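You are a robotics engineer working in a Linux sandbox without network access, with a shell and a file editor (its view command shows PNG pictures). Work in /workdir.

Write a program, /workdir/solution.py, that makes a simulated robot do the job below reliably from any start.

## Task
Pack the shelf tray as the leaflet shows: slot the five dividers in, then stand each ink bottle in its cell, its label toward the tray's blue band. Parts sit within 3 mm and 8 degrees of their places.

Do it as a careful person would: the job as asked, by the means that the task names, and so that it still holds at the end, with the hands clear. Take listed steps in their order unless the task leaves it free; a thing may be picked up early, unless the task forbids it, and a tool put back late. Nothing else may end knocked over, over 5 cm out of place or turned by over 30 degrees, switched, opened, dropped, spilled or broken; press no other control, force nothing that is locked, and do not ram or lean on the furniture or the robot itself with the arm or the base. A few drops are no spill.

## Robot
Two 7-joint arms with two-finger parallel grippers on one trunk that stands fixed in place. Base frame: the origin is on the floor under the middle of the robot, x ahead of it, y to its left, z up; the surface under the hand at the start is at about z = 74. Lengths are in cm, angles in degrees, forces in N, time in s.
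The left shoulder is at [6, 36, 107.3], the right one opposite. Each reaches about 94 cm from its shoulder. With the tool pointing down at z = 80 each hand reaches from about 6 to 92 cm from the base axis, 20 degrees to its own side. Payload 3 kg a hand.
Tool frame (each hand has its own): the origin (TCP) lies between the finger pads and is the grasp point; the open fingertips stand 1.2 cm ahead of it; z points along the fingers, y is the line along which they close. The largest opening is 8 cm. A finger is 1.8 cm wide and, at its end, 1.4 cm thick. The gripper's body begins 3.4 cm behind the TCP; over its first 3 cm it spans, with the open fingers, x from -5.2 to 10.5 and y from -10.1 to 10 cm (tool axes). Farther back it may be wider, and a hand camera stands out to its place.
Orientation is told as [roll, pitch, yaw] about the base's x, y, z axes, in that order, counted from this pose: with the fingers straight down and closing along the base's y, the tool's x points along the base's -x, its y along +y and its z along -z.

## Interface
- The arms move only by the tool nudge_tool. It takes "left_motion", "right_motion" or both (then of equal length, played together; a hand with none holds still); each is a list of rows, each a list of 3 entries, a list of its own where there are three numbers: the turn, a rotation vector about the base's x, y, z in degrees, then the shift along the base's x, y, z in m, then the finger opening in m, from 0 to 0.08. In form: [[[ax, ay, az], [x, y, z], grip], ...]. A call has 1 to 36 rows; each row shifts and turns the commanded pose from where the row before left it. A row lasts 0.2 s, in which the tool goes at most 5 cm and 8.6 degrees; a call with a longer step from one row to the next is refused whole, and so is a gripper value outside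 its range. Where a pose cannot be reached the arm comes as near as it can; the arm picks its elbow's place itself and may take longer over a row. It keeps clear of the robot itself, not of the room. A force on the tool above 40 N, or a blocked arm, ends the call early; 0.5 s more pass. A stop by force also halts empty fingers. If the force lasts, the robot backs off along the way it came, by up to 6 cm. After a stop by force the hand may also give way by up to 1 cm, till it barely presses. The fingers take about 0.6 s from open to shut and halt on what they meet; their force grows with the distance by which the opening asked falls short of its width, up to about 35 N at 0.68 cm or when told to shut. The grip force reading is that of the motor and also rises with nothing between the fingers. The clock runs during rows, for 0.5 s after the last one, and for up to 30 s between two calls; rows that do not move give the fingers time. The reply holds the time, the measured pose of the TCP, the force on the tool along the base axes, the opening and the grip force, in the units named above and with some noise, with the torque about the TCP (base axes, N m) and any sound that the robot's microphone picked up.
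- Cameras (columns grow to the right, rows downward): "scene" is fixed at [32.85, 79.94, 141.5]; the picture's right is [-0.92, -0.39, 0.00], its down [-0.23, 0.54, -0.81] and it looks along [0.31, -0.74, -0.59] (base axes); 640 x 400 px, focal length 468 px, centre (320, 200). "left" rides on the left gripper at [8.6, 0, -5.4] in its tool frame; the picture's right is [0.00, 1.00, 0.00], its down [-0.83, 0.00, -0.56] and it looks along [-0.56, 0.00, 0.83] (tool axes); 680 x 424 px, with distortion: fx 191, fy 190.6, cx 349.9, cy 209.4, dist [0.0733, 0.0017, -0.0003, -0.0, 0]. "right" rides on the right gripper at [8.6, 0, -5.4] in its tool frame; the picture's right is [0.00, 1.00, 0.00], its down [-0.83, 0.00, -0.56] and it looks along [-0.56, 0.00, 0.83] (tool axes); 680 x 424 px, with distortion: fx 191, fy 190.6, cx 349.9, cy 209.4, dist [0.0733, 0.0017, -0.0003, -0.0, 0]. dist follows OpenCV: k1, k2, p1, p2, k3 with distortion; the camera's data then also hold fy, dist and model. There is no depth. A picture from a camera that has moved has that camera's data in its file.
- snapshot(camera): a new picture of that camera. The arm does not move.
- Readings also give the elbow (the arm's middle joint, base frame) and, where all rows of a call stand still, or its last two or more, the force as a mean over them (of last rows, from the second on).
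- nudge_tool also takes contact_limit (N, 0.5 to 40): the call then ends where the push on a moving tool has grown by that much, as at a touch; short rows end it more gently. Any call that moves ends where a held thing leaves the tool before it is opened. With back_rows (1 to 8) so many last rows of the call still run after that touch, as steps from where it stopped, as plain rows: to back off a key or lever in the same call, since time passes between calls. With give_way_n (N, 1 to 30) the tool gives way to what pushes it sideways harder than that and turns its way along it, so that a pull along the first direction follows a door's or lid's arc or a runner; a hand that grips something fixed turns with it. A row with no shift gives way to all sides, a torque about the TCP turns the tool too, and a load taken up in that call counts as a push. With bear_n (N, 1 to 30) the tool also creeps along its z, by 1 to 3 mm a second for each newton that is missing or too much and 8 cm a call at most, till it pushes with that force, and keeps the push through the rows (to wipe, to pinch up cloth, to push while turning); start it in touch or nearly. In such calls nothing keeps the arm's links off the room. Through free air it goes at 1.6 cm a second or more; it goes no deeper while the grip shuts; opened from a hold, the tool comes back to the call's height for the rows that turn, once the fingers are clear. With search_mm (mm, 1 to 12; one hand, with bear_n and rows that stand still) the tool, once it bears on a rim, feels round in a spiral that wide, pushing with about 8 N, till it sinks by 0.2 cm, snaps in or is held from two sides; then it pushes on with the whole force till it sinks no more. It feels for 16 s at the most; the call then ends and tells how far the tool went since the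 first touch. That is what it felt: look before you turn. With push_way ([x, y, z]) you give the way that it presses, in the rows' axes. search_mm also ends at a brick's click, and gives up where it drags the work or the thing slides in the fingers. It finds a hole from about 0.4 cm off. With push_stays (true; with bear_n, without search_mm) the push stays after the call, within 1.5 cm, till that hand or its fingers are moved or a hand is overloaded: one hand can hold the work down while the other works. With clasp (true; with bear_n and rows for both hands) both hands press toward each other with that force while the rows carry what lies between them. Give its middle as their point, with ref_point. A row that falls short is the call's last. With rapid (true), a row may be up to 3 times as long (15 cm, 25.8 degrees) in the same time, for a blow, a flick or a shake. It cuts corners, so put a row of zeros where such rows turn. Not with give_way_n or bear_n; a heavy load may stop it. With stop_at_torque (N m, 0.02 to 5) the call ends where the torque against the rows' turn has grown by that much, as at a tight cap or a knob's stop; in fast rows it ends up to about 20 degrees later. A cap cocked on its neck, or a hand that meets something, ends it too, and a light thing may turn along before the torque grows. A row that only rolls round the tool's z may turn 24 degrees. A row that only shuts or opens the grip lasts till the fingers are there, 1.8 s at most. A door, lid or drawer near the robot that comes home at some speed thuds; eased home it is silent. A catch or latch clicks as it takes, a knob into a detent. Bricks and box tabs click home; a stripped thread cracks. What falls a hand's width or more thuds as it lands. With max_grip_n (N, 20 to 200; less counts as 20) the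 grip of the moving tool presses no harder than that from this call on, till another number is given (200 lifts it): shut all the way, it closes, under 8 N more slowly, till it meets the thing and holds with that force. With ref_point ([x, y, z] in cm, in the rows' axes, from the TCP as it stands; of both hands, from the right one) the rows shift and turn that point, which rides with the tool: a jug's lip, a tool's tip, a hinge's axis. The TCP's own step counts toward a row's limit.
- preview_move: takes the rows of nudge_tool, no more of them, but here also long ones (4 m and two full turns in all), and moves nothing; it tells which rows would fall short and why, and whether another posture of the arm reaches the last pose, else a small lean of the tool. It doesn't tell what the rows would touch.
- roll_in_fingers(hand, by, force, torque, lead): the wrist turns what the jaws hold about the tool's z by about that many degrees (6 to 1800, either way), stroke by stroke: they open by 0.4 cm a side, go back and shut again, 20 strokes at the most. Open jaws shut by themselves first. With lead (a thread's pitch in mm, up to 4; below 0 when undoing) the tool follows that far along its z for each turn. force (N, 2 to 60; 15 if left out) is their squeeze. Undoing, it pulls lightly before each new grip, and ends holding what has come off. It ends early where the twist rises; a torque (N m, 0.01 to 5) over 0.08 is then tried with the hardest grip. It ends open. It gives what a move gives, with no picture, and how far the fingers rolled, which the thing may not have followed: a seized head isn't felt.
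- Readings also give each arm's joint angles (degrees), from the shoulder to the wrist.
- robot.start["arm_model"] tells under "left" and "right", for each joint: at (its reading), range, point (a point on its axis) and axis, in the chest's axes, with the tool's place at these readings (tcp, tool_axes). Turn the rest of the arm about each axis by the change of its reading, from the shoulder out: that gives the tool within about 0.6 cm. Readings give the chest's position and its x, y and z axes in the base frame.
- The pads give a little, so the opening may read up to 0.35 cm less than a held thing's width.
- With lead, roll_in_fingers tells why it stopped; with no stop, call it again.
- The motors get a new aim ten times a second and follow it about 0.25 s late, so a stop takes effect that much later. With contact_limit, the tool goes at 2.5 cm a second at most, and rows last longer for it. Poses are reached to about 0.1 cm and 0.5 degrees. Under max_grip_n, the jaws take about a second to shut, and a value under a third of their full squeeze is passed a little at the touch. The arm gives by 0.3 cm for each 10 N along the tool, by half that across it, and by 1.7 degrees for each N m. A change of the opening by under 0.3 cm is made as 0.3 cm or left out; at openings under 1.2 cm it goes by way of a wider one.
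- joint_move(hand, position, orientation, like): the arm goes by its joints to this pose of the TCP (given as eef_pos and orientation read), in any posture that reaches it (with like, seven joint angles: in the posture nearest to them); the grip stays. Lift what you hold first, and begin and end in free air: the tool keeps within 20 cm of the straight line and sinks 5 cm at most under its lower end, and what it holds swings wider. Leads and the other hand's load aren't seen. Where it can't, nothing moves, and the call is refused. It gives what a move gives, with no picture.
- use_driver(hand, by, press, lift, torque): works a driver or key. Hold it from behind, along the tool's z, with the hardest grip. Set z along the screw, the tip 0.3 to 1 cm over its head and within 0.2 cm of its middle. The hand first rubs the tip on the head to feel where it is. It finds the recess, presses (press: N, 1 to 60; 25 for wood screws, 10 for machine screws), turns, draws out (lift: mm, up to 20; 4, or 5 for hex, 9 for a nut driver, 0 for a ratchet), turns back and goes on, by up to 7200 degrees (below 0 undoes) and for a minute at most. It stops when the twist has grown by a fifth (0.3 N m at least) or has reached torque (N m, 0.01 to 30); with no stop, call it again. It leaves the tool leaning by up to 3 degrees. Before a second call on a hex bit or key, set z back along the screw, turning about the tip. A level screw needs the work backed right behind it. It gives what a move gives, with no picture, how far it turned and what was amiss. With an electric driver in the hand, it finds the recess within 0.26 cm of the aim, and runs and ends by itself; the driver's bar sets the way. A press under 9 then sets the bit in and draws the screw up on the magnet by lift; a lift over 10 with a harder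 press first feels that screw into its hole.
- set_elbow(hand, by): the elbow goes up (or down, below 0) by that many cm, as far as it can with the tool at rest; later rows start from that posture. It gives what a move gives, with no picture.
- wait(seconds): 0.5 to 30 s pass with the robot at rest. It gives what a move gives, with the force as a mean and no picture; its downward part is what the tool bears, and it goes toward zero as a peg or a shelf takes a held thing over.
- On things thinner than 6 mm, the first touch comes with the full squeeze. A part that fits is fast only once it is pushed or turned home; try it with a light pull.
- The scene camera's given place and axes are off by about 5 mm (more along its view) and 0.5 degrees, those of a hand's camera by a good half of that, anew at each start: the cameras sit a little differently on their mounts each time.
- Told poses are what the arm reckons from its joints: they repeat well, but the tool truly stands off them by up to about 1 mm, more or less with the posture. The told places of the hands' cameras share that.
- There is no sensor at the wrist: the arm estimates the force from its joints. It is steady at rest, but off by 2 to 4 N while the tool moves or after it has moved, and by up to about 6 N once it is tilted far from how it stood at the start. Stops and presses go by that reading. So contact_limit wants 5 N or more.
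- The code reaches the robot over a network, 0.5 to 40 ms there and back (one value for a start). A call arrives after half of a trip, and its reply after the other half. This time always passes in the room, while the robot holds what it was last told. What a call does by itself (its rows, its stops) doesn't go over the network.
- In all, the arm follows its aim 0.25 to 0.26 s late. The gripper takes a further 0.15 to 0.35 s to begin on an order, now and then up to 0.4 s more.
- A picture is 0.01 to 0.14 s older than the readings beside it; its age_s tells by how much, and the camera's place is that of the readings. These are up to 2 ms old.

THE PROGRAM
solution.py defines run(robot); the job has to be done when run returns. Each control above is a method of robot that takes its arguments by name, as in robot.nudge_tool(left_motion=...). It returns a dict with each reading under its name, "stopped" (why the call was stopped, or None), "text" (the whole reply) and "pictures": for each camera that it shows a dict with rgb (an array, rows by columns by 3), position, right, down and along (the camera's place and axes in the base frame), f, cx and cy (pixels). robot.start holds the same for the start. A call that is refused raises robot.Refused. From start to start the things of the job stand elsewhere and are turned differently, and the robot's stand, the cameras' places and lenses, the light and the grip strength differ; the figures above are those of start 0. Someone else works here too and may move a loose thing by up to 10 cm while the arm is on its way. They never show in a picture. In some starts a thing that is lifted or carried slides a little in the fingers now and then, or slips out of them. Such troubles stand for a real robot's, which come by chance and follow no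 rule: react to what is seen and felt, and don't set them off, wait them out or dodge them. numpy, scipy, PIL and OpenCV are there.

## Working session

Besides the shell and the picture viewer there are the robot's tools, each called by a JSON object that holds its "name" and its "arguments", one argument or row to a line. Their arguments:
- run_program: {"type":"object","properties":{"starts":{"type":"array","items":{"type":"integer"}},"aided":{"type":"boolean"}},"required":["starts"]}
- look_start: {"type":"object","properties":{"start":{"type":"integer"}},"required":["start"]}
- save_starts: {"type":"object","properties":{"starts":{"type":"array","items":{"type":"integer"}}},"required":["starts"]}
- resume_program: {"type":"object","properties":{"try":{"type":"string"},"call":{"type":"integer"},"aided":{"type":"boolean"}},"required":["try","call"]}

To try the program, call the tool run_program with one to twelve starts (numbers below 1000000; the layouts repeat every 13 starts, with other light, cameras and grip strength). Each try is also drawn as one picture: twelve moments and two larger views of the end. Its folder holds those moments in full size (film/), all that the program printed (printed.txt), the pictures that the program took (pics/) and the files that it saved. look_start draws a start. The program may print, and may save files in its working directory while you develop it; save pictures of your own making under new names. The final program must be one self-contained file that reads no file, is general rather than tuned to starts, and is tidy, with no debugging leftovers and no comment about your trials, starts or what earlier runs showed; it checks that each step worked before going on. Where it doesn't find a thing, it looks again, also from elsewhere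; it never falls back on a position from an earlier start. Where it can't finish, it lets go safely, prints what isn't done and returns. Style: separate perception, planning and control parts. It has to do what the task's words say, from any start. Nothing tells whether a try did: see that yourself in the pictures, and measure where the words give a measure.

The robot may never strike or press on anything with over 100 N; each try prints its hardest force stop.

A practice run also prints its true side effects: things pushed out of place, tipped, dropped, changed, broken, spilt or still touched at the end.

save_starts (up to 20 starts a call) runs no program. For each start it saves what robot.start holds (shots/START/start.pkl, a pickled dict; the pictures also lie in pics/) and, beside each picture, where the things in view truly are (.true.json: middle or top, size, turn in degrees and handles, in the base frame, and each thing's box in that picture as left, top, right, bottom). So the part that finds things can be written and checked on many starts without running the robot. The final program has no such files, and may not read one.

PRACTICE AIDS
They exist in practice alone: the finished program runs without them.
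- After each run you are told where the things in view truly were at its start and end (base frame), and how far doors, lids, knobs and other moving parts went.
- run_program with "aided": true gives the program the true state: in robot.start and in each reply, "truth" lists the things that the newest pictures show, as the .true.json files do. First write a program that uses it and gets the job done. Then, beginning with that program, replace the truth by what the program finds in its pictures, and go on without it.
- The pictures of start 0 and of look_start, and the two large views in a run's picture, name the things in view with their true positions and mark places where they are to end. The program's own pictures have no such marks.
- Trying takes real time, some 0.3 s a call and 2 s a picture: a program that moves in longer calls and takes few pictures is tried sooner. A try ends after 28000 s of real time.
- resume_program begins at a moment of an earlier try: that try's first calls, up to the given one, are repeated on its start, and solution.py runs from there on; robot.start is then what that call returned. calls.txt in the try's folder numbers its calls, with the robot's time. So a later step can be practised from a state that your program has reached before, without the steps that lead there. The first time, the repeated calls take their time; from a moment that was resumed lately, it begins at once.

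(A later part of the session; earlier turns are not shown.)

{"name": "run_program", "arguments": {
  "starts": [244,245,246,247,248,249,250,251,252,253,254,255]
}}

```text
start 244: the program ran to its end; ended at 529 s after 291 calls; force stops 0; side effects: none; picture: runs/044_start244/film.png
truly, at the start (base frame, cm): shelf tray middle [54.0, 7.9, 76.0], turned 70.0 degrees; long divider middle [82.4, 36.0, 76.6], turned -97.0 degrees; short divider middle [74.0, 44.6, 76.6], turned -7.0 degrees; short divider middle [73.3, 39.2, 76.6], turned -7.0 degrees; short divider middle [72.5, 33.7, 76.6], turned -7.0 degrees; short divider middle [71.8, 28.3, 76.6], turned -7.0 degrees; red ink bottle middle [52.8, -33.8, 77.9], turned -42.0 degrees; red ink bottle middle [65.5, -34.4, 77.9], turned -82.0 degrees; orange ink bottle middle [76.0, 5.6, 77.9], turned 93.0 degrees; orange ink bottle middle [83.6, -16.0, 77.9], turned -75.0 degrees; green ink bottle middle [50.2, -20.2, 77.9], turned 139.0 degrees; green ink bottle middle [66.8, -17.6, 77.9], turned 156.0 degrees; blue ink bottle middle [68.8, -8.0, 77.9], turned 88.0 degrees; blue ink bottle middle [78.1, -30.5, 77.9], turned 115.0 degrees; purple ink bottle middle [57.9, -10.0, 77.9], turned -96.0 degrees; purple ink bottle middle [74.8, -18.5, 77.9], turned -95.0 degrees
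truly, at the end (base frame, cm): shelf tray middle [54.1, 7.8, 76.0], turned 69.0 degrees; long divider middle [54.1, 7.8, 76.2], turned -111.0 degrees; short divider middle [51.4, 0.8, 76.2], turned -21.0 degrees; short divider middle [53.2, 5.5, 76.2], turned -21.0 degrees; short divider middle [55.0, 10.1, 76.2], turned -21.0 degrees; short divider middle [56.8, 14.7, 76.2], turned -21.0 degrees; red ink bottle middle [48.3, -0.7, 78.3], turned 69.0 degrees; red ink bottle middle [52.9, -2.5, 78.3], turned 68.0 degrees; orange ink bottle middle [50.1, 4.0, 78.3], turned 69.0 degrees; orange ink bottle middle [54.6, 2.3, 78.3], turned 65.0 degrees; green ink bottle middle [51.9, 8.6, 78.3], turned 69.0 degrees; green ink bottle middle [56.4, 6.9, 78.3], turned 71.0 degrees; blue ink bottle middle [53.6, 13.3, 78.3], turned 68.0 degrees; blue ink bottle middle [58.2, 11.6, 78.3], turned 70.0 degrees; purple ink bottle middle [55.3, 18.1, 78.3], turned 69.0 degrees; purple ink bottle middle [60.1, 16.2, 78.3], turned 70.0 degrees
Setback: the purple bottle slipped out of the fingers.
The tray is packed.

start 245: the program ran to its end; ended at 620 s after 333 calls; force stops 0; side effects: none; picture: runs/044_start245/film.png
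truly, at the start (base frame, cm): shelf tray middle [65.0, 8.8, 76.0], turned 3.0 degrees; long divider middle [76.3, 32.4, 76.6], turned -114.0 degrees; short divider middle [70.7, 43.2, 76.6], turned -24.0 degrees; short divider middle [68.5, 38.2, 76.6], turned -24.0 degrees; short divider middle [66.2, 33.2, 76.6], turned -24.0 degrees; short divider middle [63.9, 28.2, 76.6], turned -24.0 degrees; red ink bottle middle [72.2, -22.3, 77.9], turned -81.0 degrees; red ink bottle middle [49.6, -13.3, 77.9], turned -57.0 degrees; orange ink bottle middle [45.3, 5.0, 77.9], turned 155.0 degrees; orange ink bottle middle [73.1, -11.4, 77.9], turned 110.0 degrees; green ink bottle middle [84.1, 12.5, 77.9], turned -132.0 degrees; green ink bottle middle [67.1, -37.0, 77.9], turned -3.0 degrees; blue ink bottle middle [85.2, -23.6, 77.9], turned 107.0 degrees; blue ink bottle middle [61.2, -5.1, 77.9], turned -140.0 degrees; purple ink bottle middle [82.7, -7.9, 77.9], turned 138.0 degrees; purple ink bottle middle [50.2, -30.5, 77.9], turned 121.0 degrees
truly, at the end (base frame, cm): shelf tray middle [65.1, 8.8, 76.0], turned 3.0 degrees; long divider middle [65.1, 8.8, 76.2], turned 3.0 degrees; short divider middle [57.6, 8.5, 76.2], turned -87.0 degrees; short divider middle [62.6, 8.7, 76.2], turned -87.0 degrees; short divider middle [67.6, 8.9, 76.2], turned -87.0 degrees; short divider middle [72.6, 9.2, 76.2], turned -87.0 degrees; red ink bottle middle [55.3, 5.7, 78.3], turned 2.0 degrees; red ink bottle middle [55.2, 10.8, 78.3], turned 3.0 degrees; orange ink bottle middle [60.4, 6.1, 78.3], turned 4.0 degrees; orange ink bottle middle [60.0, 11.1, 78.3], turned 3.0 degrees; green ink bottle middle [65.3, 6.3, 78.3], turned 3.0 degrees; green ink bottle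 middle [65.1, 11.3, 78.3], turned 2.0 degrees; blue ink bottle middle [70.4, 6.4, 78.3], turned 2.0 degrees; blue ink bottle middle [70.1, 11.6, 78.3], turned 2.0 degrees; purple ink bottle middle [75.1, 6.9, 78.3], turned 3.0 degrees; purple ink bottle middle [75.0, 11.8, 78.3], turned 3.0 degrees
Setback: the red bottle slipped out of the fingers.
Setback: the red bottle slipped out of the fingers.
The tray is packed.

start 246: the program ran to its end; ended at 562 s after 295 calls; force stops 0; side effects: none; picture: runs/044_start246/film.png
truly, at the start (base frame, cm): shelf tray middle [48.0, 3.2, 76.0], turned 122.0 degrees; long divider middle [63.1, 32.1, 76.6], turned -100.0 degrees; short divider middle [55.1, 41.1, 76.6], turned -10.0 degrees; short divider middle [54.1, 35.7, 76.6], turned -10.0 degrees; short divider middle [53.1, 30.3, 76.6], turned -10.0 degrees; short divider middle [52.1, 24.9, 76.6], turned -10.0 degrees; red ink bottle middle [75.5, -20.0, 77.9], turned 59.0 degrees; red ink bottle middle [53.3, -18.7, 77.9], turned -180.0 degrees; orange ink bottle middle [72.6, -7.8, 77.9], turned 108.0 degrees; orange ink bottle middle [84.3, -29.1, 77.9], turned 98.0 degrees; green ink bottle middle [72.9, 0.1, 77.9], turned 77.0 degrees; green ink bottle middle [61.6, -31.7, 77.9], turned -91.0 degrees; blue ink bottle middle [68.9, 8.0, 77.9], turned -76.0 degrees; blue ink bottle middle [64.0, -20.1, 77.9], turned 173.0 degrees; purple ink bottle middle [91.3, -19.3, 77.9], turned -165.0 degrees; purple ink bottle middle [66.1, -39.4, 77.9], turned 104.0 degrees
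truly, at the end (base frame, cm): shelf tray middle [47.9, 3.4, 76.0], turned 121.0 degrees; long divider middle [47.9, 3.4, 76.2], turned -59.0 degrees; short divider middle [51.8, -3.1, 76.2], turned -149.0 degrees; short divider middle [49.2, 1.2, 76.2], turned -149.0 degrees; short divider middle [46.6, 5.5, 76.2], turned -149.0 degrees; short divider middle [44.0, 9.8, 76.2], turned -148.0 degrees; red ink bottle middle [55.2, -3.9, 78.3], turned 121.0 degrees; red ink bottle middle [51.0, -6.4, 78.3], turned 121.0 degrees; orange ink bottle middle [48.5, -2.3, 78.3], turned 122.0 degrees; orange ink bottle middle [52.7, 0.3, 78.3], turned 122.0 degrees; green ink bottle middle [45.8, 1.9, 78.3], turned 121.0 degrees; green ink bottle middle [50.1, 4.7, 78.3], turned 121.0 degrees; blue ink bottle middle [47.4, 9.1, 78.3], turned 121.0 degrees; blue ink bottle middle [43.3, 6.2, 78.3], turned 121.0 degrees; purple ink bottle middle [44.8, 13.2, 78.3], turned 121.0 degrees; purple ink bottle middle [40.7, 10.6, 78.3], turned 120.0 degrees
Setback: the red bottle is not where it was.
Setback: the green bottle slipped out of the fingers.
The tray is packed.

start 247: the program ran to its end; ended at 1024 s after 471 calls; force stops 1, the hardest at 40 N; side effects: none; picture: runs/044_start247/film.png
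truly, at the start (base frame, cm): shelf tray middle [59.3, 4.1, 76.0], turned -83.0 degrees; long divider middle [78.9, 36.9, 76.6], turned -72.0 degrees; short divider middle [67.6, 41.2, 76.6], turned 18.0 degrees; short divider middle [69.2, 35.9, 76.6], turned 18.0 degrees; short divider middle [70.9, 30.7, 76.6], turned 18.0 degrees; short divider middle [72.6, 25.4, 76.6], turned 18.0 degrees; red ink bottle middle [75.2, -21.6, 77.9], turned -103.0 degrees; red ink bottle middle [62.4, -16.4, 77.9], turned -10.0 degrees; orange ink bottle middle [75.8, 9.6, 77.9], turned 108.0 degrees; orange ink bottle middle [60.9, -24.7, 77.9], turned -79.0 degrees; green ink bottle middle [73.2, -13.3, 77.9], turned -37.0 degrees; green ink bottle middle [57.0, -38.9, 77.9], turned -81.0 degrees; blue ink bottle middle [83.8, -25.7, 77.9], turned -29.0 degrees; blue ink bottle middle [40.6, -25.6, 77.9], turned 84.0 degrees; purple ink bottle middle [70.5, -29.4, 77.9], turned -99.0 degrees; purple ink bottle middle [43.2, -0.4, 77.9], turned -149.0 degrees
truly, at the end (base frame, cm): shelf tray middle [59.1, 4.9, 76.0], turned -85.0 degrees; long divider middle [59.0, 4.9, 76.2], turned -85.0 degrees; short divider middle [59.3, 2.4, 76.2], turned -175.0 degrees; short divider middle [58.4, 12.4, 76.2], turned 5.0 degrees; short divider middle [58.8, 7.4, 76.2], turned 4.0 degrees; short divider middle [59.6, -2.6, 76.2], turned 5.0 degrees; red ink bottle middle [60.7, 15.1, 78.3], turned -86.0 degrees; red ink bottle middle [55.7, 14.8, 78.3], turned -86.0 degrees; orange ink bottle middle [56.0, 9.7, 78.3], turned -85.0 degrees; orange ink bottle middle [61.1, 10.1, 78.3], turned -85.0 degrees; green ink bottle middle [56.5, 4.7, 78.3], turned -86.0 degrees; green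 ink bottle middle [61.6, 5.0, 78.3], turned -85.0 degrees; blue ink bottle middle [62.0, 0.1, 78.3], turned -85.0 degrees; blue ink bottle middle [57.0, -0.3, 78.3], turned -85.0 degrees; purple ink bottle middle [62.5, -4.8, 78.3], turned -84.0 degrees; purple ink bottle middle [57.4, -5.3, 78.3], turned -86.0 degrees
Setback: the short divider slipped out of the fingers.
Setback: the fingers did not get the short divider.
Setback: the short divider has slid too far in the fingers.
Setback: the short divider did not go in.
Setback: the blue bottle is not where it was.
The tray is packed.

start 248: the program ran to its end; ended at 559 s after 308 calls; force stops 0; side effects: none; picture: runs/044_start248/film.png
truly, at the start (base frame, cm): shelf tray middle [68.1, 4.5, 76.0], turned -171.0 degrees; long divider middle [72.6, 26.7, 76.6], turned -113.0 degrees; short divider middle [66.8, 37.3, 76.6], turned -23.0 degrees; short divider middle [64.7, 32.2, 76.6], turned -23.0 degrees; short divider middle [62.5, 27.2, 76.6], turned -23.0 degrees; short divider middle [60.4, 22.1, 76.6], turned -23.0 degrees; red ink bottle middle [82.0, -21.1, 77.9], turned 5.0 degrees; red ink bottle middle [69.2, -38.8, 77.9], turned 120.0 degrees; orange ink bottle middle [55.7, -23.2, 77.9], turned -92.0 degrees; orange ink bottle middle [67.5, -18.4, 77.9], turned -103.0 degrees; green ink bottle middle [40.9, -18.1, 77.9], turned 19.0 degrees; green ink bottle middle [50.1, -51.3, 77.9], turned 56.0 degrees; blue ink bottle middle [54.1, -13.4, 77.9], turned -177.0 degrees; blue ink bottle middle [78.1, -10.0, 77.9], turned 154.0 degrees; purple ink bottle middle [58.2, -49.6, 77.9], turned 95.0 degrees; purple ink bottle middle [93.4, -32.4, 77.9], turned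 -62.0 degrees
truly, at the end (base frame, cm): shelf tray middle [68.4, 4.4, 76.0], turned -170.0 degrees; long divider middle [68.4, 4.4, 76.2], turned 10.0 degrees; short divider middle [75.7, 5.7, 76.2], turned -80.0 degrees; short divider middle [70.9, 4.9, 76.2], turned -80.0 degrees; short divider middle [65.8, 4.0, 76.2], turned -80.0 degrees; short divider middle [61.0, 3.2, 76.2], turned -80.0 degrees; red ink bottle middle [77.9, 8.6, 78.3], turned -170.0 degrees; red ink bottle middle [78.6, 3.8, 78.3], turned -171.0 degrees; orange ink bottle middle [72.9, 7.9, 78.3], turned -170.0 degrees; orange ink bottle middle [73.8, 2.8, 78.3], turned -170.0 degrees; green ink bottle middle [67.8, 7.0, 78.3], turned -172.0 degrees; green ink bottle middle [69.0, 2.0, 78.3], turned -170.0 degrees; blue ink bottle middle [63.8, 1.1, 78.3], turned -169.0 degrees; blue ink bottle middle [62.9, 6.0, 78.3], turned -170.0 degrees; purple ink bottle middle [59.1, 0.3, 78.3], turned -170.0 degrees; purple ink bottle middle [57.9, 5.2, 78.3], turned -170.0 degrees
The tray is packed.

start 249: the program ran to its end; ended at 533 s after 291 calls; force stops 0; side effects: none; picture: runs/044_start249/film.png
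truly, at the start (base frame, cm): shelf tray middle [52.9, 9.7, 76.0], turned -9.0 degrees; long divider middle [67.4, 39.0, 76.6], turned -61.0 degrees; short divider middle [55.5, 41.0, 76.6], turned 29.0 degrees; short divider middle [58.2, 36.2, 76.6], turned 29.0 degrees; short divider middle [60.8, 31.4, 76.6], turned 29.0 degrees; short divider middle [63.5, 26.6, 76.6], turned 29.0 degrees; red ink bottle middle [50.3, -17.2, 77.9], turned -163.0 degrees; red ink bottle middle [90.8, -31.2, 77.9], turned 56.0 degrees; orange ink bottle middle [82.6, -10.9, 77.9], turned -41.0 degrees; orange ink bottle middle [67.5, -27.0, 77.9], turned 52.0 degrees; green ink bottle middle [74.5, 2.4, 77.9], turned -162.0 degrees; green ink bottle middle [82.9, -22.1, 77.9], turned -30.0 degrees; blue ink bottle middle [68.0, -5.5, 77.9], turned -64.0 degrees; blue ink bottle middle [41.4, -34.7, 77.9], turned 84.0 degrees; purple ink bottle middle [46.1, -8.0, 77.9], turned -2.0 degrees; purple ink bottle middle [73.6, -17.5, 77.9], turned -105.0 degrees
truly, at the end (base frame, cm): shelf tray middle [53.3, 9.7, 76.0], turned -9.0 degrees; long divider middle [53.3, 9.7, 76.2], turned -9.0 degrees; short divider middle [45.9, 10.8, 76.2], turned -99.0 degrees; short divider middle [50.8, 10.1, 76.2], turned -99.0 degrees; short divider middle [55.8, 9.2, 76.2], turned -99.0 degrees; short divider middle [60.7, 8.5, 76.2], turned -99.0 degrees; red ink bottle middle [43.8, 13.6, 78.3], turned -9.0 degrees; red ink bottle middle [43.2, 8.6, 78.3], turned -10.0 degrees; orange ink bottle middle [48.0, 7.9, 78.3], turned -9.0 degrees; orange ink bottle middle [48.7, 12.9, 78.3], turned -8.0 degrees; green ink bottle middle [52.9, 7.1, 78.3], turned -11.0 degrees; green ink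 bottle middle [53.8, 12.2, 78.3], turned -8.0 degrees; blue ink bottle middle [58.7, 11.3, 78.3], turned -9.0 degrees; blue ink bottle middle [57.9, 6.4, 78.3], turned -11.0 degrees; purple ink bottle middle [62.8, 5.6, 78.3], turned -8.0 degrees; purple ink bottle middle [63.6, 10.5, 78.3], turned -8.0 degrees
Setback: the green bottle slipped out of the fingers.
The tray is packed.

start 250: the program ran to its end; ended at 526 s after 285 calls; force stops 0; side effects: none; picture: runs/044_start250/film.png
truly, at the start (base frame, cm): shelf tray middle [75.8, 4.7, 76.0], turned -89.0 degrees; long divider middle [77.7, 37.3, 76.6], turned -117.0 degrees; short divider middle [72.6, 48.3, 76.6], turned -27.0 degrees; short divider middle [70.1, 43.4, 76.6], turned -27.0 degrees; short divider middle [67.6, 38.5, 76.6], turned -27.0 degrees; short divider middle [65.1, 33.6, 76.6], turned -27.0 degrees; red ink bottle middle [68.9, -36.8, 77.9], turned -27.0 degrees; red ink bottle middle [51.3, -7.6, 77.9], turned 131.0 degrees; orange ink bottle middle [87.4, 8.9, 77.9], turned -84.0 degrees; orange ink bottle middle [62.6, -13.8, 77.9], turned 27.0 degrees; green ink bottle middle [89.2, -15.0, 77.9], turned 61.0 degrees; green ink bottle middle [69.6, -28.8, 77.9], turned 56.0 degrees; blue ink bottle middle [55.7, -23.1, 77.9], turned 173.0 degrees; blue ink bottle middle [84.5, -37.8, 77.9], turned 62.0 degrees; purple ink bottle middle [60.3, 3.6, 77.9], turned 65.0 degrees; purple ink bottle middle [81.6, -25.4, 77.9], turned 65.0 degrees
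truly, at the end (base frame, cm): shelf tray middle [75.6, 5.0, 76.0], turned -89.0 degrees; long divider middle [75.6, 5.0, 76.2], turned -89.0 degrees; short divider middle [75.5, 12.5, 76.2], turned 1.0 degrees; short divider middle [75.6, 7.5, 76.2], turned 1.0 degrees; short divider middle [75.6, 2.5, 76.2], turned 1.0 degrees; short divider middle [75.7, -2.5, 76.2], turned 1.0 degrees; red ink bottle middle [73.0, 15.1, 78.3], turned -90.0 degrees; red ink bottle middle [78.0, 15.1, 78.3], turned -90.0 degrees; orange ink bottle middle [72.9, 10.2, 78.3], turned -90.0 degrees; orange ink bottle middle [77.9, 10.1, 78.3], turned -90.0 degrees; green ink bottle middle [73.0, 5.1, 78.3], turned -89.0 degrees; green ink bottle middle [77.9, 5.0, 78.3], turned -89.0 degrees; blue ink bottle middle [78.2, 0.0, 78.3], turned -89.0 degrees; blue ink bottle middle [73.3, 0.0, 78.3], turned -90.0 degrees; purple ink bottle middle [78.2, -4.8, 78.3], turned -89.0 degrees; purple ink bottle middle [73.2, -4.9, 78.3], turned -89.0 degrees
The tray is packed.

start 251: the program ran to its end; ended at 498 s after 276 calls; force stops 0; side effects: none; picture: runs/044_start251/film.png
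truly, at the start (base frame, cm): shelf tray middle [55.5, 13.1, 76.0], turned 99.0 degrees; long divider middle [83.2, 49.0, 76.6], turned -61.0 degrees; short divider middle [71.3, 51.0, 76.6], turned 29.0 degrees; short divider middle [73.9, 46.2, 76.6], turned 29.0 degrees; short divider middle [76.6, 41.4, 76.6], turned 29.0 degrees; short divider middle [79.2, 36.6, 76.6], turned 29.0 degrees; red ink bottle middle [88.8, -14.5, 77.9], turned 160.0 degrees; red ink bottle middle [81.2, -5.7, 77.9], turned -3.0 degrees; orange ink bottle middle [73.7, 25.8, 77.9], turned 3.0 degrees; orange ink bottle middle [58.9, -15.2, 77.9], turned 97.0 degrees; green ink bottle middle [84.5, 20.7, 77.9], turned 145.0 degrees; green ink bottle middle [72.0, -19.7, 77.9], turned -171.0 degrees; blue ink bottle middle [77.1, 8.8, 77.9], turned -179.0 degrees; blue ink bottle middle [69.1, -30.8, 77.9], turned 63.0 degrees; purple ink bottle middle [81.3, -13.8, 77.9], turned 143.0 degrees; purple ink bottle middle [60.9, -7.1, 77.9], turned 72.0 degrees
truly, at the end (base frame, cm): shelf tray middle [55.6, 13.0, 76.0], turned 99.0 degrees; long divider middle [55.5, 13.0, 76.2], turned -81.0 degrees; short divider middle [56.7, 5.6, 76.2], turned 9.0 degrees; short divider middle [55.9, 10.5, 76.2], turned 9.0 degrees; short divider middle [55.2, 15.5, 76.2], turned 9.0 degrees; short divider middle [54.4, 20.4, 76.2], turned 9.0 degrees; red ink bottle middle [59.4, 3.6, 78.3], turned 101.0 degrees; red ink bottle middle [54.7, 2.7, 78.3], turned 98.0 degrees; orange ink bottle middle [58.8, 8.5, 78.3], turned 100.0 degrees; orange ink bottle middle [53.9, 7.7, 78.3], turned 99.0 degrees; green ink bottle middle [58.0, 13.4, 78.3], turned 99.0 degrees; green ink bottle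 middle [53.1, 12.7, 78.3], turned 98.0 degrees; blue ink bottle middle [57.3, 18.3, 78.3], turned 98.0 degrees; blue ink bottle middle [52.4, 17.5, 78.3], turned 99.0 degrees; purple ink bottle middle [56.3, 23.2, 78.3], turned 99.0 degrees; purple ink bottle middle [51.6, 22.4, 78.3], turned 99.0 degrees
Setback: the green bottle is not where it was.
The tray is packed.

start 252: the program ran to its end; ended at 581 s after 323 calls; force stops 0; side effects: none; picture: runs/044_start252/film.png
truly, at the start (base frame, cm): shelf tray middle [75.0, -0.2, 76.0], turned -176.0 degrees; long divider middle [84.2, 31.1, 76.6], turned -100.0 degrees; short divider middle [76.2, 40.2, 76.6], turned -10.0 degrees; short divider middle [75.2, 34.8, 76.6], turned -10.0 degrees; short divider middle [74.2, 29.4, 76.6], turned -10.0 degrees; short divider middle [73.3, 24.0, 76.6], turned -10.0 degrees; red ink bottle middle [80.2, -35.3, 77.9], turned -89.0 degrees; red ink bottle middle [91.5, -28.5, 77.9], turned 138.0 degrees; orange ink bottle middle [75.6, -14.6, 77.9], turned -39.0 degrees; orange ink bottle middle [60.5, -11.8, 77.9], turned -90.0 degrees; green ink bottle middle [52.7, -16.6, 77.9], turned 95.0 degrees; green ink bottle middle [45.1, -23.8, 77.9], turned 61.0 degrees; blue ink bottle middle [54.6, -0.7, 77.9], turned -143.0 degrees; blue ink bottle middle [84.3, -45.2, 77.9], turned 139.0 degrees; purple ink bottle middle [81.2, -24.9, 77.9], turned -126.0 degrees; purple ink bottle middle [51.0, -38.5, 77.9], turned -1.0 degrees
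truly, at the end (base frame, cm): shelf tray middle [73.0, -0.5, 76.0], turned -177.0 degrees; long divider middle [73.0, -0.5, 76.2], turned 3.0 degrees; short divider middle [80.4, -0.1, 76.2], turned -87.0 degrees; short divider middle [75.5, -0.4, 76.2], turned -87.0 degrees; short divider middle [70.5, -0.6, 76.2], turned -87.0 degrees; short divider middle [65.5, -0.9, 76.2], turned -87.0 degrees; red ink bottle middle [83.1, -2.5, 78.3], turned -177.0 degrees; red ink bottle middle [82.9, 2.5, 78.3], turned -177.0 degrees; orange ink bottle middle [77.8, 2.3, 78.3], turned -177.0 degrees; orange ink bottle middle [78.2, -2.6, 78.3], turned -176.0 degrees; green ink bottle middle [73.0, 2.0, 78.3], turned -177.0 degrees; green ink bottle middle [73.2, -2.9, 78.3], turned -178.0 degrees; blue ink bottle middle [68.0, 1.8, 78.3], turned -176.0 degrees; blue ink bottle middle [68.1, -3.2, 78.3], turned -176.0 degrees; purple ink bottle middle [63.1, -3.4, 78.3], turned -176.0 degrees; purple ink bottle middle [63.0, 1.6, 78.3], turned -177.0 degrees
Setback: the blue bottle is not where it was.
The tray is packed.

start 253: the program ran to its end; ended at 532 s after 287 calls; force stops 0; side effects: none; picture: runs/044_start253/film.png
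truly, at the start (base frame, cm): shelf tray middle [50.0, 10.0, 76.0], turned -17.0 degrees; long divider middle [73.0, 33.1, 76.6], turned -115.0 degrees; short divider middle [67.6, 43.9, 76.6], turned -25.0 degrees; short divider middle [65.3, 38.9, 76.6], turned -25.0 degrees; short divider middle [62.9, 34.0, 76.6], turned -25.0 degrees; short divider middle [60.5, 29.0, 76.6], turned -25.0 degrees; red ink bottle middle [85.3, -28.3, 77.9], turned 148.0 degrees; red ink bottle middle [75.3, -34.2, 77.9], turned -36.0 degrees; orange ink bottle middle [81.7, 7.6, 77.9], turned -124.0 degrees; orange ink bottle middle [66.3, -3.7, 77.9], turned 108.0 degrees; green ink bottle middle [72.5, -11.5, 77.9], turned -97.0 degrees; green ink bottle middle [63.0, -27.1, 77.9], turned -25.0 degrees; blue ink bottle middle [57.5, -14.1, 77.9], turned 103.0 degrees; blue ink bottle middle [81.0, -10.5, 77.9], turned -47.0 degrees; purple ink bottle middle [71.2, 12.1, 77.9], turned 108.0 degrees; purple ink bottle middle [54.5, -3.4, 77.9], turned 134.0 degrees
truly, at the end (base frame, cm): shelf tray middle [49.9, 9.9, 76.0], turned -17.0 degrees; long divider middle [49.9, 9.9, 76.2], turned -17.0 degrees; short divider middle [42.7, 12.2, 76.2], turned -107.0 degrees; short divider middle [47.5, 10.6, 76.2], turned -108.0 degrees; short divider middle [52.3, 9.1, 76.2], turned -108.0 degrees; short divider middle [57.1, 7.7, 76.2], turned -107.0 degrees; red ink bottle middle [39.7, 10.5, 78.3], turned -18.0 degrees; red ink bottle middle [41.2, 15.3, 78.3], turned -18.0 degrees; orange ink bottle middle [44.3, 9.0, 78.3], turned -18.0 degrees; orange ink bottle middle [45.9, 13.7, 78.3], turned -18.0 degrees; green ink bottle middle [50.8, 12.3, 78.3], turned -18.0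 degrees; green ink bottle middle [49.2, 7.5, 78.3], turned -19.0 degrees; blue ink bottle middle [55.4, 10.8, 78.3], turned -18.0 degrees; blue ink bottle middle [53.9, 6.1, 78.3], turned -17.0 degrees; purple ink bottle middle [58.8, 4.6, 78.3], turned -18.0 degrees; purple ink bottle middle [60.3, 9.3, 78.3], turned -17.0 degrees
The tray is packed.

start 254: the program ran to its end; ended at 480 s after 263 calls; force stops 0; side effects: none; picture: runs/044_start254/film.png
truly, at the start (base frame, cm): shelf tray middle [60.8, 5.1, 76.0], turned -85.0 degrees; long divider middle [63.7, 42.7, 76.6], turned -59.0 degrees; short divider middle [51.7, 44.2, 76.6], turned 31.0 degrees; short divider middle [54.6, 39.5, 76.6], turned 31.0 degrees; short divider middle [57.4, 34.8, 76.6], turned 31.0 degrees; short divider middle [60.3, 30.1, 76.6], turned 31.0 degrees; red ink bottle middle [73.8, -15.8, 77.9], turned 15.0 degrees; red ink bottle middle [79.9, 4.6, 77.9], turned -111.0 degrees; orange ink bottle middle [49.3, 5.3, 77.9], turned -156.0 degrees; orange ink bottle middle [45.7, -7.0, 77.9], turned 161.0 degrees; green ink bottle middle [61.0, -14.3, 77.9], turned 164.0 degrees; green ink bottle middle [62.0, -21.5, 77.9], turned -70.0 degrees; blue ink bottle middle [80.4, -24.2, 77.9], turned 93.0 degrees; blue ink bottle middle [47.8, -41.7, 77.9], turned -59.0 degrees; purple ink bottle middle [80.9, -40.2, 77.9], turned -32.0 degrees; purple ink bottle middle [72.7, -24.1, 77.9], turned 55.0 degrees
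truly, at the end (base frame, cm): shelf tray middle [60.8, 5.0, 76.0], turned -86.0 degrees; long divider middle [60.8, 5.0, 76.2], turned -86.0 degrees; short divider middle [60.2, 12.5, 76.2], turned 4.0 degrees; short divider middle [60.6, 7.5, 76.2], turned 4.0 degrees; short divider middle [61.0, 2.6, 76.2], turned 4.0 degrees; short divider middle [61.3, -2.4, 76.2], turned 4.0 degrees; red ink bottle middle [62.4, 15.3, 78.3], turned -85.0 degrees; red ink bottle middle [57.5, 14.8, 78.3], turned -86.0 degrees; orange ink bottle middle [62.9, 10.2, 78.3], turned -86.0 degrees; orange ink bottle middle [57.9, 9.8, 78.3], turned -86.0 degrees; green ink bottle middle [58.2, 4.8, 78.3], turned -86.0 degrees; green ink bottle middle [63.3, 5.3, 78.3], turned -85.0 degrees; blue ink bottle middle [58.7, -0.1, 78.3], turned -85.0 degrees; blue ink bottle middle [63.7, 0.2, 78.3], turned -86.0 degrees; purple ink bottle middle [63.9, -4.8, 78.3], turned -85.0 degrees; purple ink bottle middle [59.0, -5.1, 78.3], turned -85.0 degrees
The tray is packed.

start 255: the program ran to its end; ended at 484 s after 262 calls; force stops 0; side effects: none; picture: runs/044_start255/film.png
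truly, at the start (base frame, cm): shelf tray middle [60.3, 7.2, 76.0], turned -154.0 degrees; long divider middle [78.0, 39.7, 76.6], turned -114.0 degrees; short divider middle [72.4, 50.5, 76.6], turned -24.0 degrees; short divider middle [70.1, 45.4, 76.6], turned -24.0 degrees; short divider middle [67.9, 40.4, 76.6], turned -24.0 degrees; short divider middle [65.6, 35.4, 76.6], turned -24.0 degrees; red ink bottle middle [74.2, 22.4, 77.9], turned -19.0 degrees; red ink bottle middle [71.7, -19.0, 77.9], turned 146.0 degrees; orange ink bottle middle [80.4, 5.3, 77.9], turned -170.0 degrees; orange ink bottle middle [77.3, -8.1, 77.9], turned 123.0 degrees; green ink bottle middle [86.5, -11.2, 77.9], turned -48.0 degrees; green ink bottle middle [89.8, -18.8, 77.9], turned -104.0 degrees; blue ink bottle middle [72.0, -27.3, 77.9], turned 137.0 degrees; blue ink bottle middle [76.0, -36.2, 77.9], turned -129.0 degrees; purple ink bottle middle [48.2, -8.1, 77.9], turned 15.0 degrees; purple ink bottle middle [66.2, -36.3, 77.9], turned -99.0 degrees
truly, at the end (base frame, cm): shelf tray middle [61.8, 7.5, 76.0], turned -156.0 degrees; long divider middle [61.8, 7.5, 76.2], turned -156.0 degrees; short divider middle [68.6, 10.6, 76.2], turned -66.0 degrees; short divider middle [64.1, 8.6, 76.2], turned -66.0 degrees; short divider middle [59.4, 6.5, 76.2], turned -66.0 degrees; short divider middle [54.9, 4.4, 76.2], turned -66.0 degrees; red ink bottle middle [72.0, 9.4, 78.3], turned -157.0 degrees; red ink bottle middle [70.0, 13.9, 78.3], turned -157.0 degrees; orange ink bottle middle [67.4, 7.3, 78.3], turned -155.0 degrees; orange ink bottle middle [65.4, 11.8, 78.3], turned -156.0 degrees; green ink bottle middle [62.8, 5.3, 78.3], turned -160.0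 degrees; green ink bottle middle [60.7, 9.8, 78.3], turned -156.0 degrees; blue ink bottle middle [56.3, 7.7, 78.3], turned -155.0 degrees; blue ink bottle middle [58.2, 3.2, 78.3], turned -156.0 degrees; purple ink bottle middle [51.7, 5.9, 78.3], turned -155.0 degrees; purple ink bottle middle [53.7, 1.0, 78.3], turned -156.0 degrees
The tray is packed.
```

```bash
cd /workdir && md5sum solution.py dev/final_candidate3.py && cat dev/m41.py | tail -40 && ls runs | tail -15
```

```text
a89f4e6eddccbc96cab075471618dd4a  solution.py
a89f4e6eddccbc96cab075471618dd4a  dev/final_candidate3.py
import numpy as np
# start: tray x y yaw | long | 4 short | 10 bottles (red, red, orange, ... purple), as reported at the end
D={
220:"47.8 3.1 122|47.9 3.1 -58|51.8 -3.3 -148|49.2 1.0 -148|46.6 5.2 -148|43.9 9.4 -148|55.3 -4.2 121|51.1 -6.8 122|48.4 -2.5 122|52.8 0.1 122|45.9 1.8 121|50.0 4.4 122|47.4 8.7 122|43.2 5.9 123|44.8 12.8 121|40.6 10.3 121",
221:"59.0 4.9 -83|59.0 4.9 -83|58.1 12.4 7|58.7 7.4 7|59.3 2.4 7|59.9 -2.6 7|60.4 15.1 -84|55.3 14.6 -84|56.0 9.8 -83|60.9 10.3 -83|56.5 4.7 -84|61.6 5.2 -83|62.1 0.2 -83|57.1 -0.3 -83|62.7 -4.7 -84|57.7 -5.3 -82",
222:"68.4 4.5 -170|68.4 4.5 9|75.9 5.8 -81|70.9 4.9 -81|66.0 4.1 -81|61.1 3.3 -81|77.9 8.7 -170|78.8 3.7 -173|73.1 7.9 -170|73.8 2.9 -170|68.1 7.0 -170|69.0 2.1 -170|63.9 1.3 -169|63.1 6.1 -171|59.0 0.4 -171|58.1 5.3 -170",
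223:"53.0 9.5 -9|53.1 9.5 -9|45.6 10.7 -99|50.6 9.9 -99|55.5 9.1 -99|60.4 8.3 -99|43.6 13.5 -10|42.8 8.5 -9|47.8 7.8 -9|48.5 12.7 -9|53.6 11.8 -9|52.7 6.9 -9|58.4 11.1 -9|57.7 6.2 -11|62.5 5.4 -9|63.3 10.4 -9",
224:"75.8 5.1 -90|75.8 5.1 -90|75.8 12.6 0|75.8 7.6 0|75.8 2.6 0|75.9 -2.4 0|73.3 15.1 -90|78.3 15.2 -89|73.2 10.3 -90|78.3 10.2 -90|73.3 5.1 -90|78.2 5.3 -89|78.4 0.0 -90|73.3 0.0 -90|78.3 -4.7 -89|73.4 -4.9 -89",
225:"55.8 13.2 99|55.8 13.3 -81|57.0 5.9 9|56.2 10.8 9|55.4 15.7 9|54.5 20.7 9|59.8 3.8 104|54.9 2.9 100|59.1 8.6 100|54.2 7.9 99|53.4 12.9 99|58.3 13.8 99|52.6 17.8 101|57.5 18.6 101|56.5 23.5 100|51.8 22.7 99",
226:"75.0 -0.4 -175|75.0 -0.4 5|77.5 -0.2 -85|72.6 -0.6 -85|67.5 -1.1 -85|82.5 0.2 -85|85.2 -2.0 -173|84.7 2.9 -175|79.8 2.5 -175|80.3 -2.5 -176|74.9 2.0 -176|75.4 -2.9 -175|70.3 -3.4 -174|69.9 1.6 -174|65.2 -3.8 -175|64.9 1.4 -176",
227:"50.2 9.8 -18|50.2 9.8 -18|43.0 12.1 -108|47.8 10.5 -108|52.6 9.0 -108|57.4 7.5 -108|40.0 10.5 -18|41.5 15.2 -17|44.7 8.8 -17|46.2 13.7 -18|51.0 12.0 -18|49.5 7.4 -18|55.7 10.7 -18|54.3 5.8 -18|59.0 4.4 -19|60.5 9.1 -18",
228:"60.9 5.2 -85|60.9 5.1 -85|60.2 12.6 5|60.7 7.7 5|61.1 2.7 5|61.6 -2.3 5|62.5 15.4 -85|57.6 15.0 -86|62.9 10.5 -85|58.0 9.9 -86|58.3 4.9 -86|63.3 5.4 -85|58.8 0.0 -85|63.8 0.4 -86|64.2 -4.7 -84|59.2 -4.9 -84",
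229:"60.3 7.6 -155|60.3 7.6 -155|67.1 10.8 -65|62.6 8.7 -65|58.0 6.6 -65|53.5 4.4 -65|70.3 9.6 -156|68.3 14.2 -155|65.9 7.5 -153|63.9 12.0 -155|61.4 5.3 -154|59.2 9.9 -155|54.6 7.7 -154|56.7 3.2 -154|50.2 5.6 -156|52.4 0.9 -155",
230:"57.3 5.7 175|57.3 5.7 -5|64.8 5.1 -95|59.9 5.5 -95|54.9 5.9 -95|49.8 6.4 -95|67.1 2.3 174|67.6 7.2 175|62.2 2.7 175|62.6 7.7 175|57.7 8.1 175|57.3 3.2 174|52.3 3.6 175|52.7 8.6 175|47.7 9.2 175|47.0 4.1 175",
231:"54.0 7.9 69|54.0 7.9 -111|51.4 0.9 -20|53.2 5.6 -21|54.9 10.3 -21|56.6 15.0 -21|48.2 -0.6 69|53.0 -2.2 70|50.0 4.2 70|54.7 2.4 70|51.7 8.9 70|56.2 7.1 71|53.4 13.5 69|58.0 11.6 70|59.9 16.3 70|55.3 18.1 70"}
for s,t in D.items():
    r=np.array([[float(v) for v in q.split()] for q in t.split('|')]); a=np.radians(r[0,2])
    p=(r[1:,:2]-r[0,:2])@np.array([[np.cos(a),-np.sin(a)],[np.sin(a),np.cos(a)]]); dy=r[1:,2]-r[0,2]
    g=[(0,0)]+[(min((-7.5,-2.5,2.5,7.5),key=lambda x:abs(x-q[0])),0) for q in p[1:5]]+[(-10+5*(k//2),2.5*np.sign(q[1])) for k,q in enumerate(p[5:])]
    ang=[abs((dy[0]+90)%180-90)]+[abs(d%180-90) for d in dy[1:5]]+[abs((d+180)%360-180) for d in dy[5:]]
    print(s,len(set(g)),'places; worst %.2f cm %.0f deg'%(np.linalg.norm(p-g,axis=1).max(),max(ang)))
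043_start233
043_start7
043_start9
044_start244
044_start245
044_start246
044_start247
044_start248
044_start249
044_start250
044_start251
044_start252
044_start253
044_start254
044_start255
```

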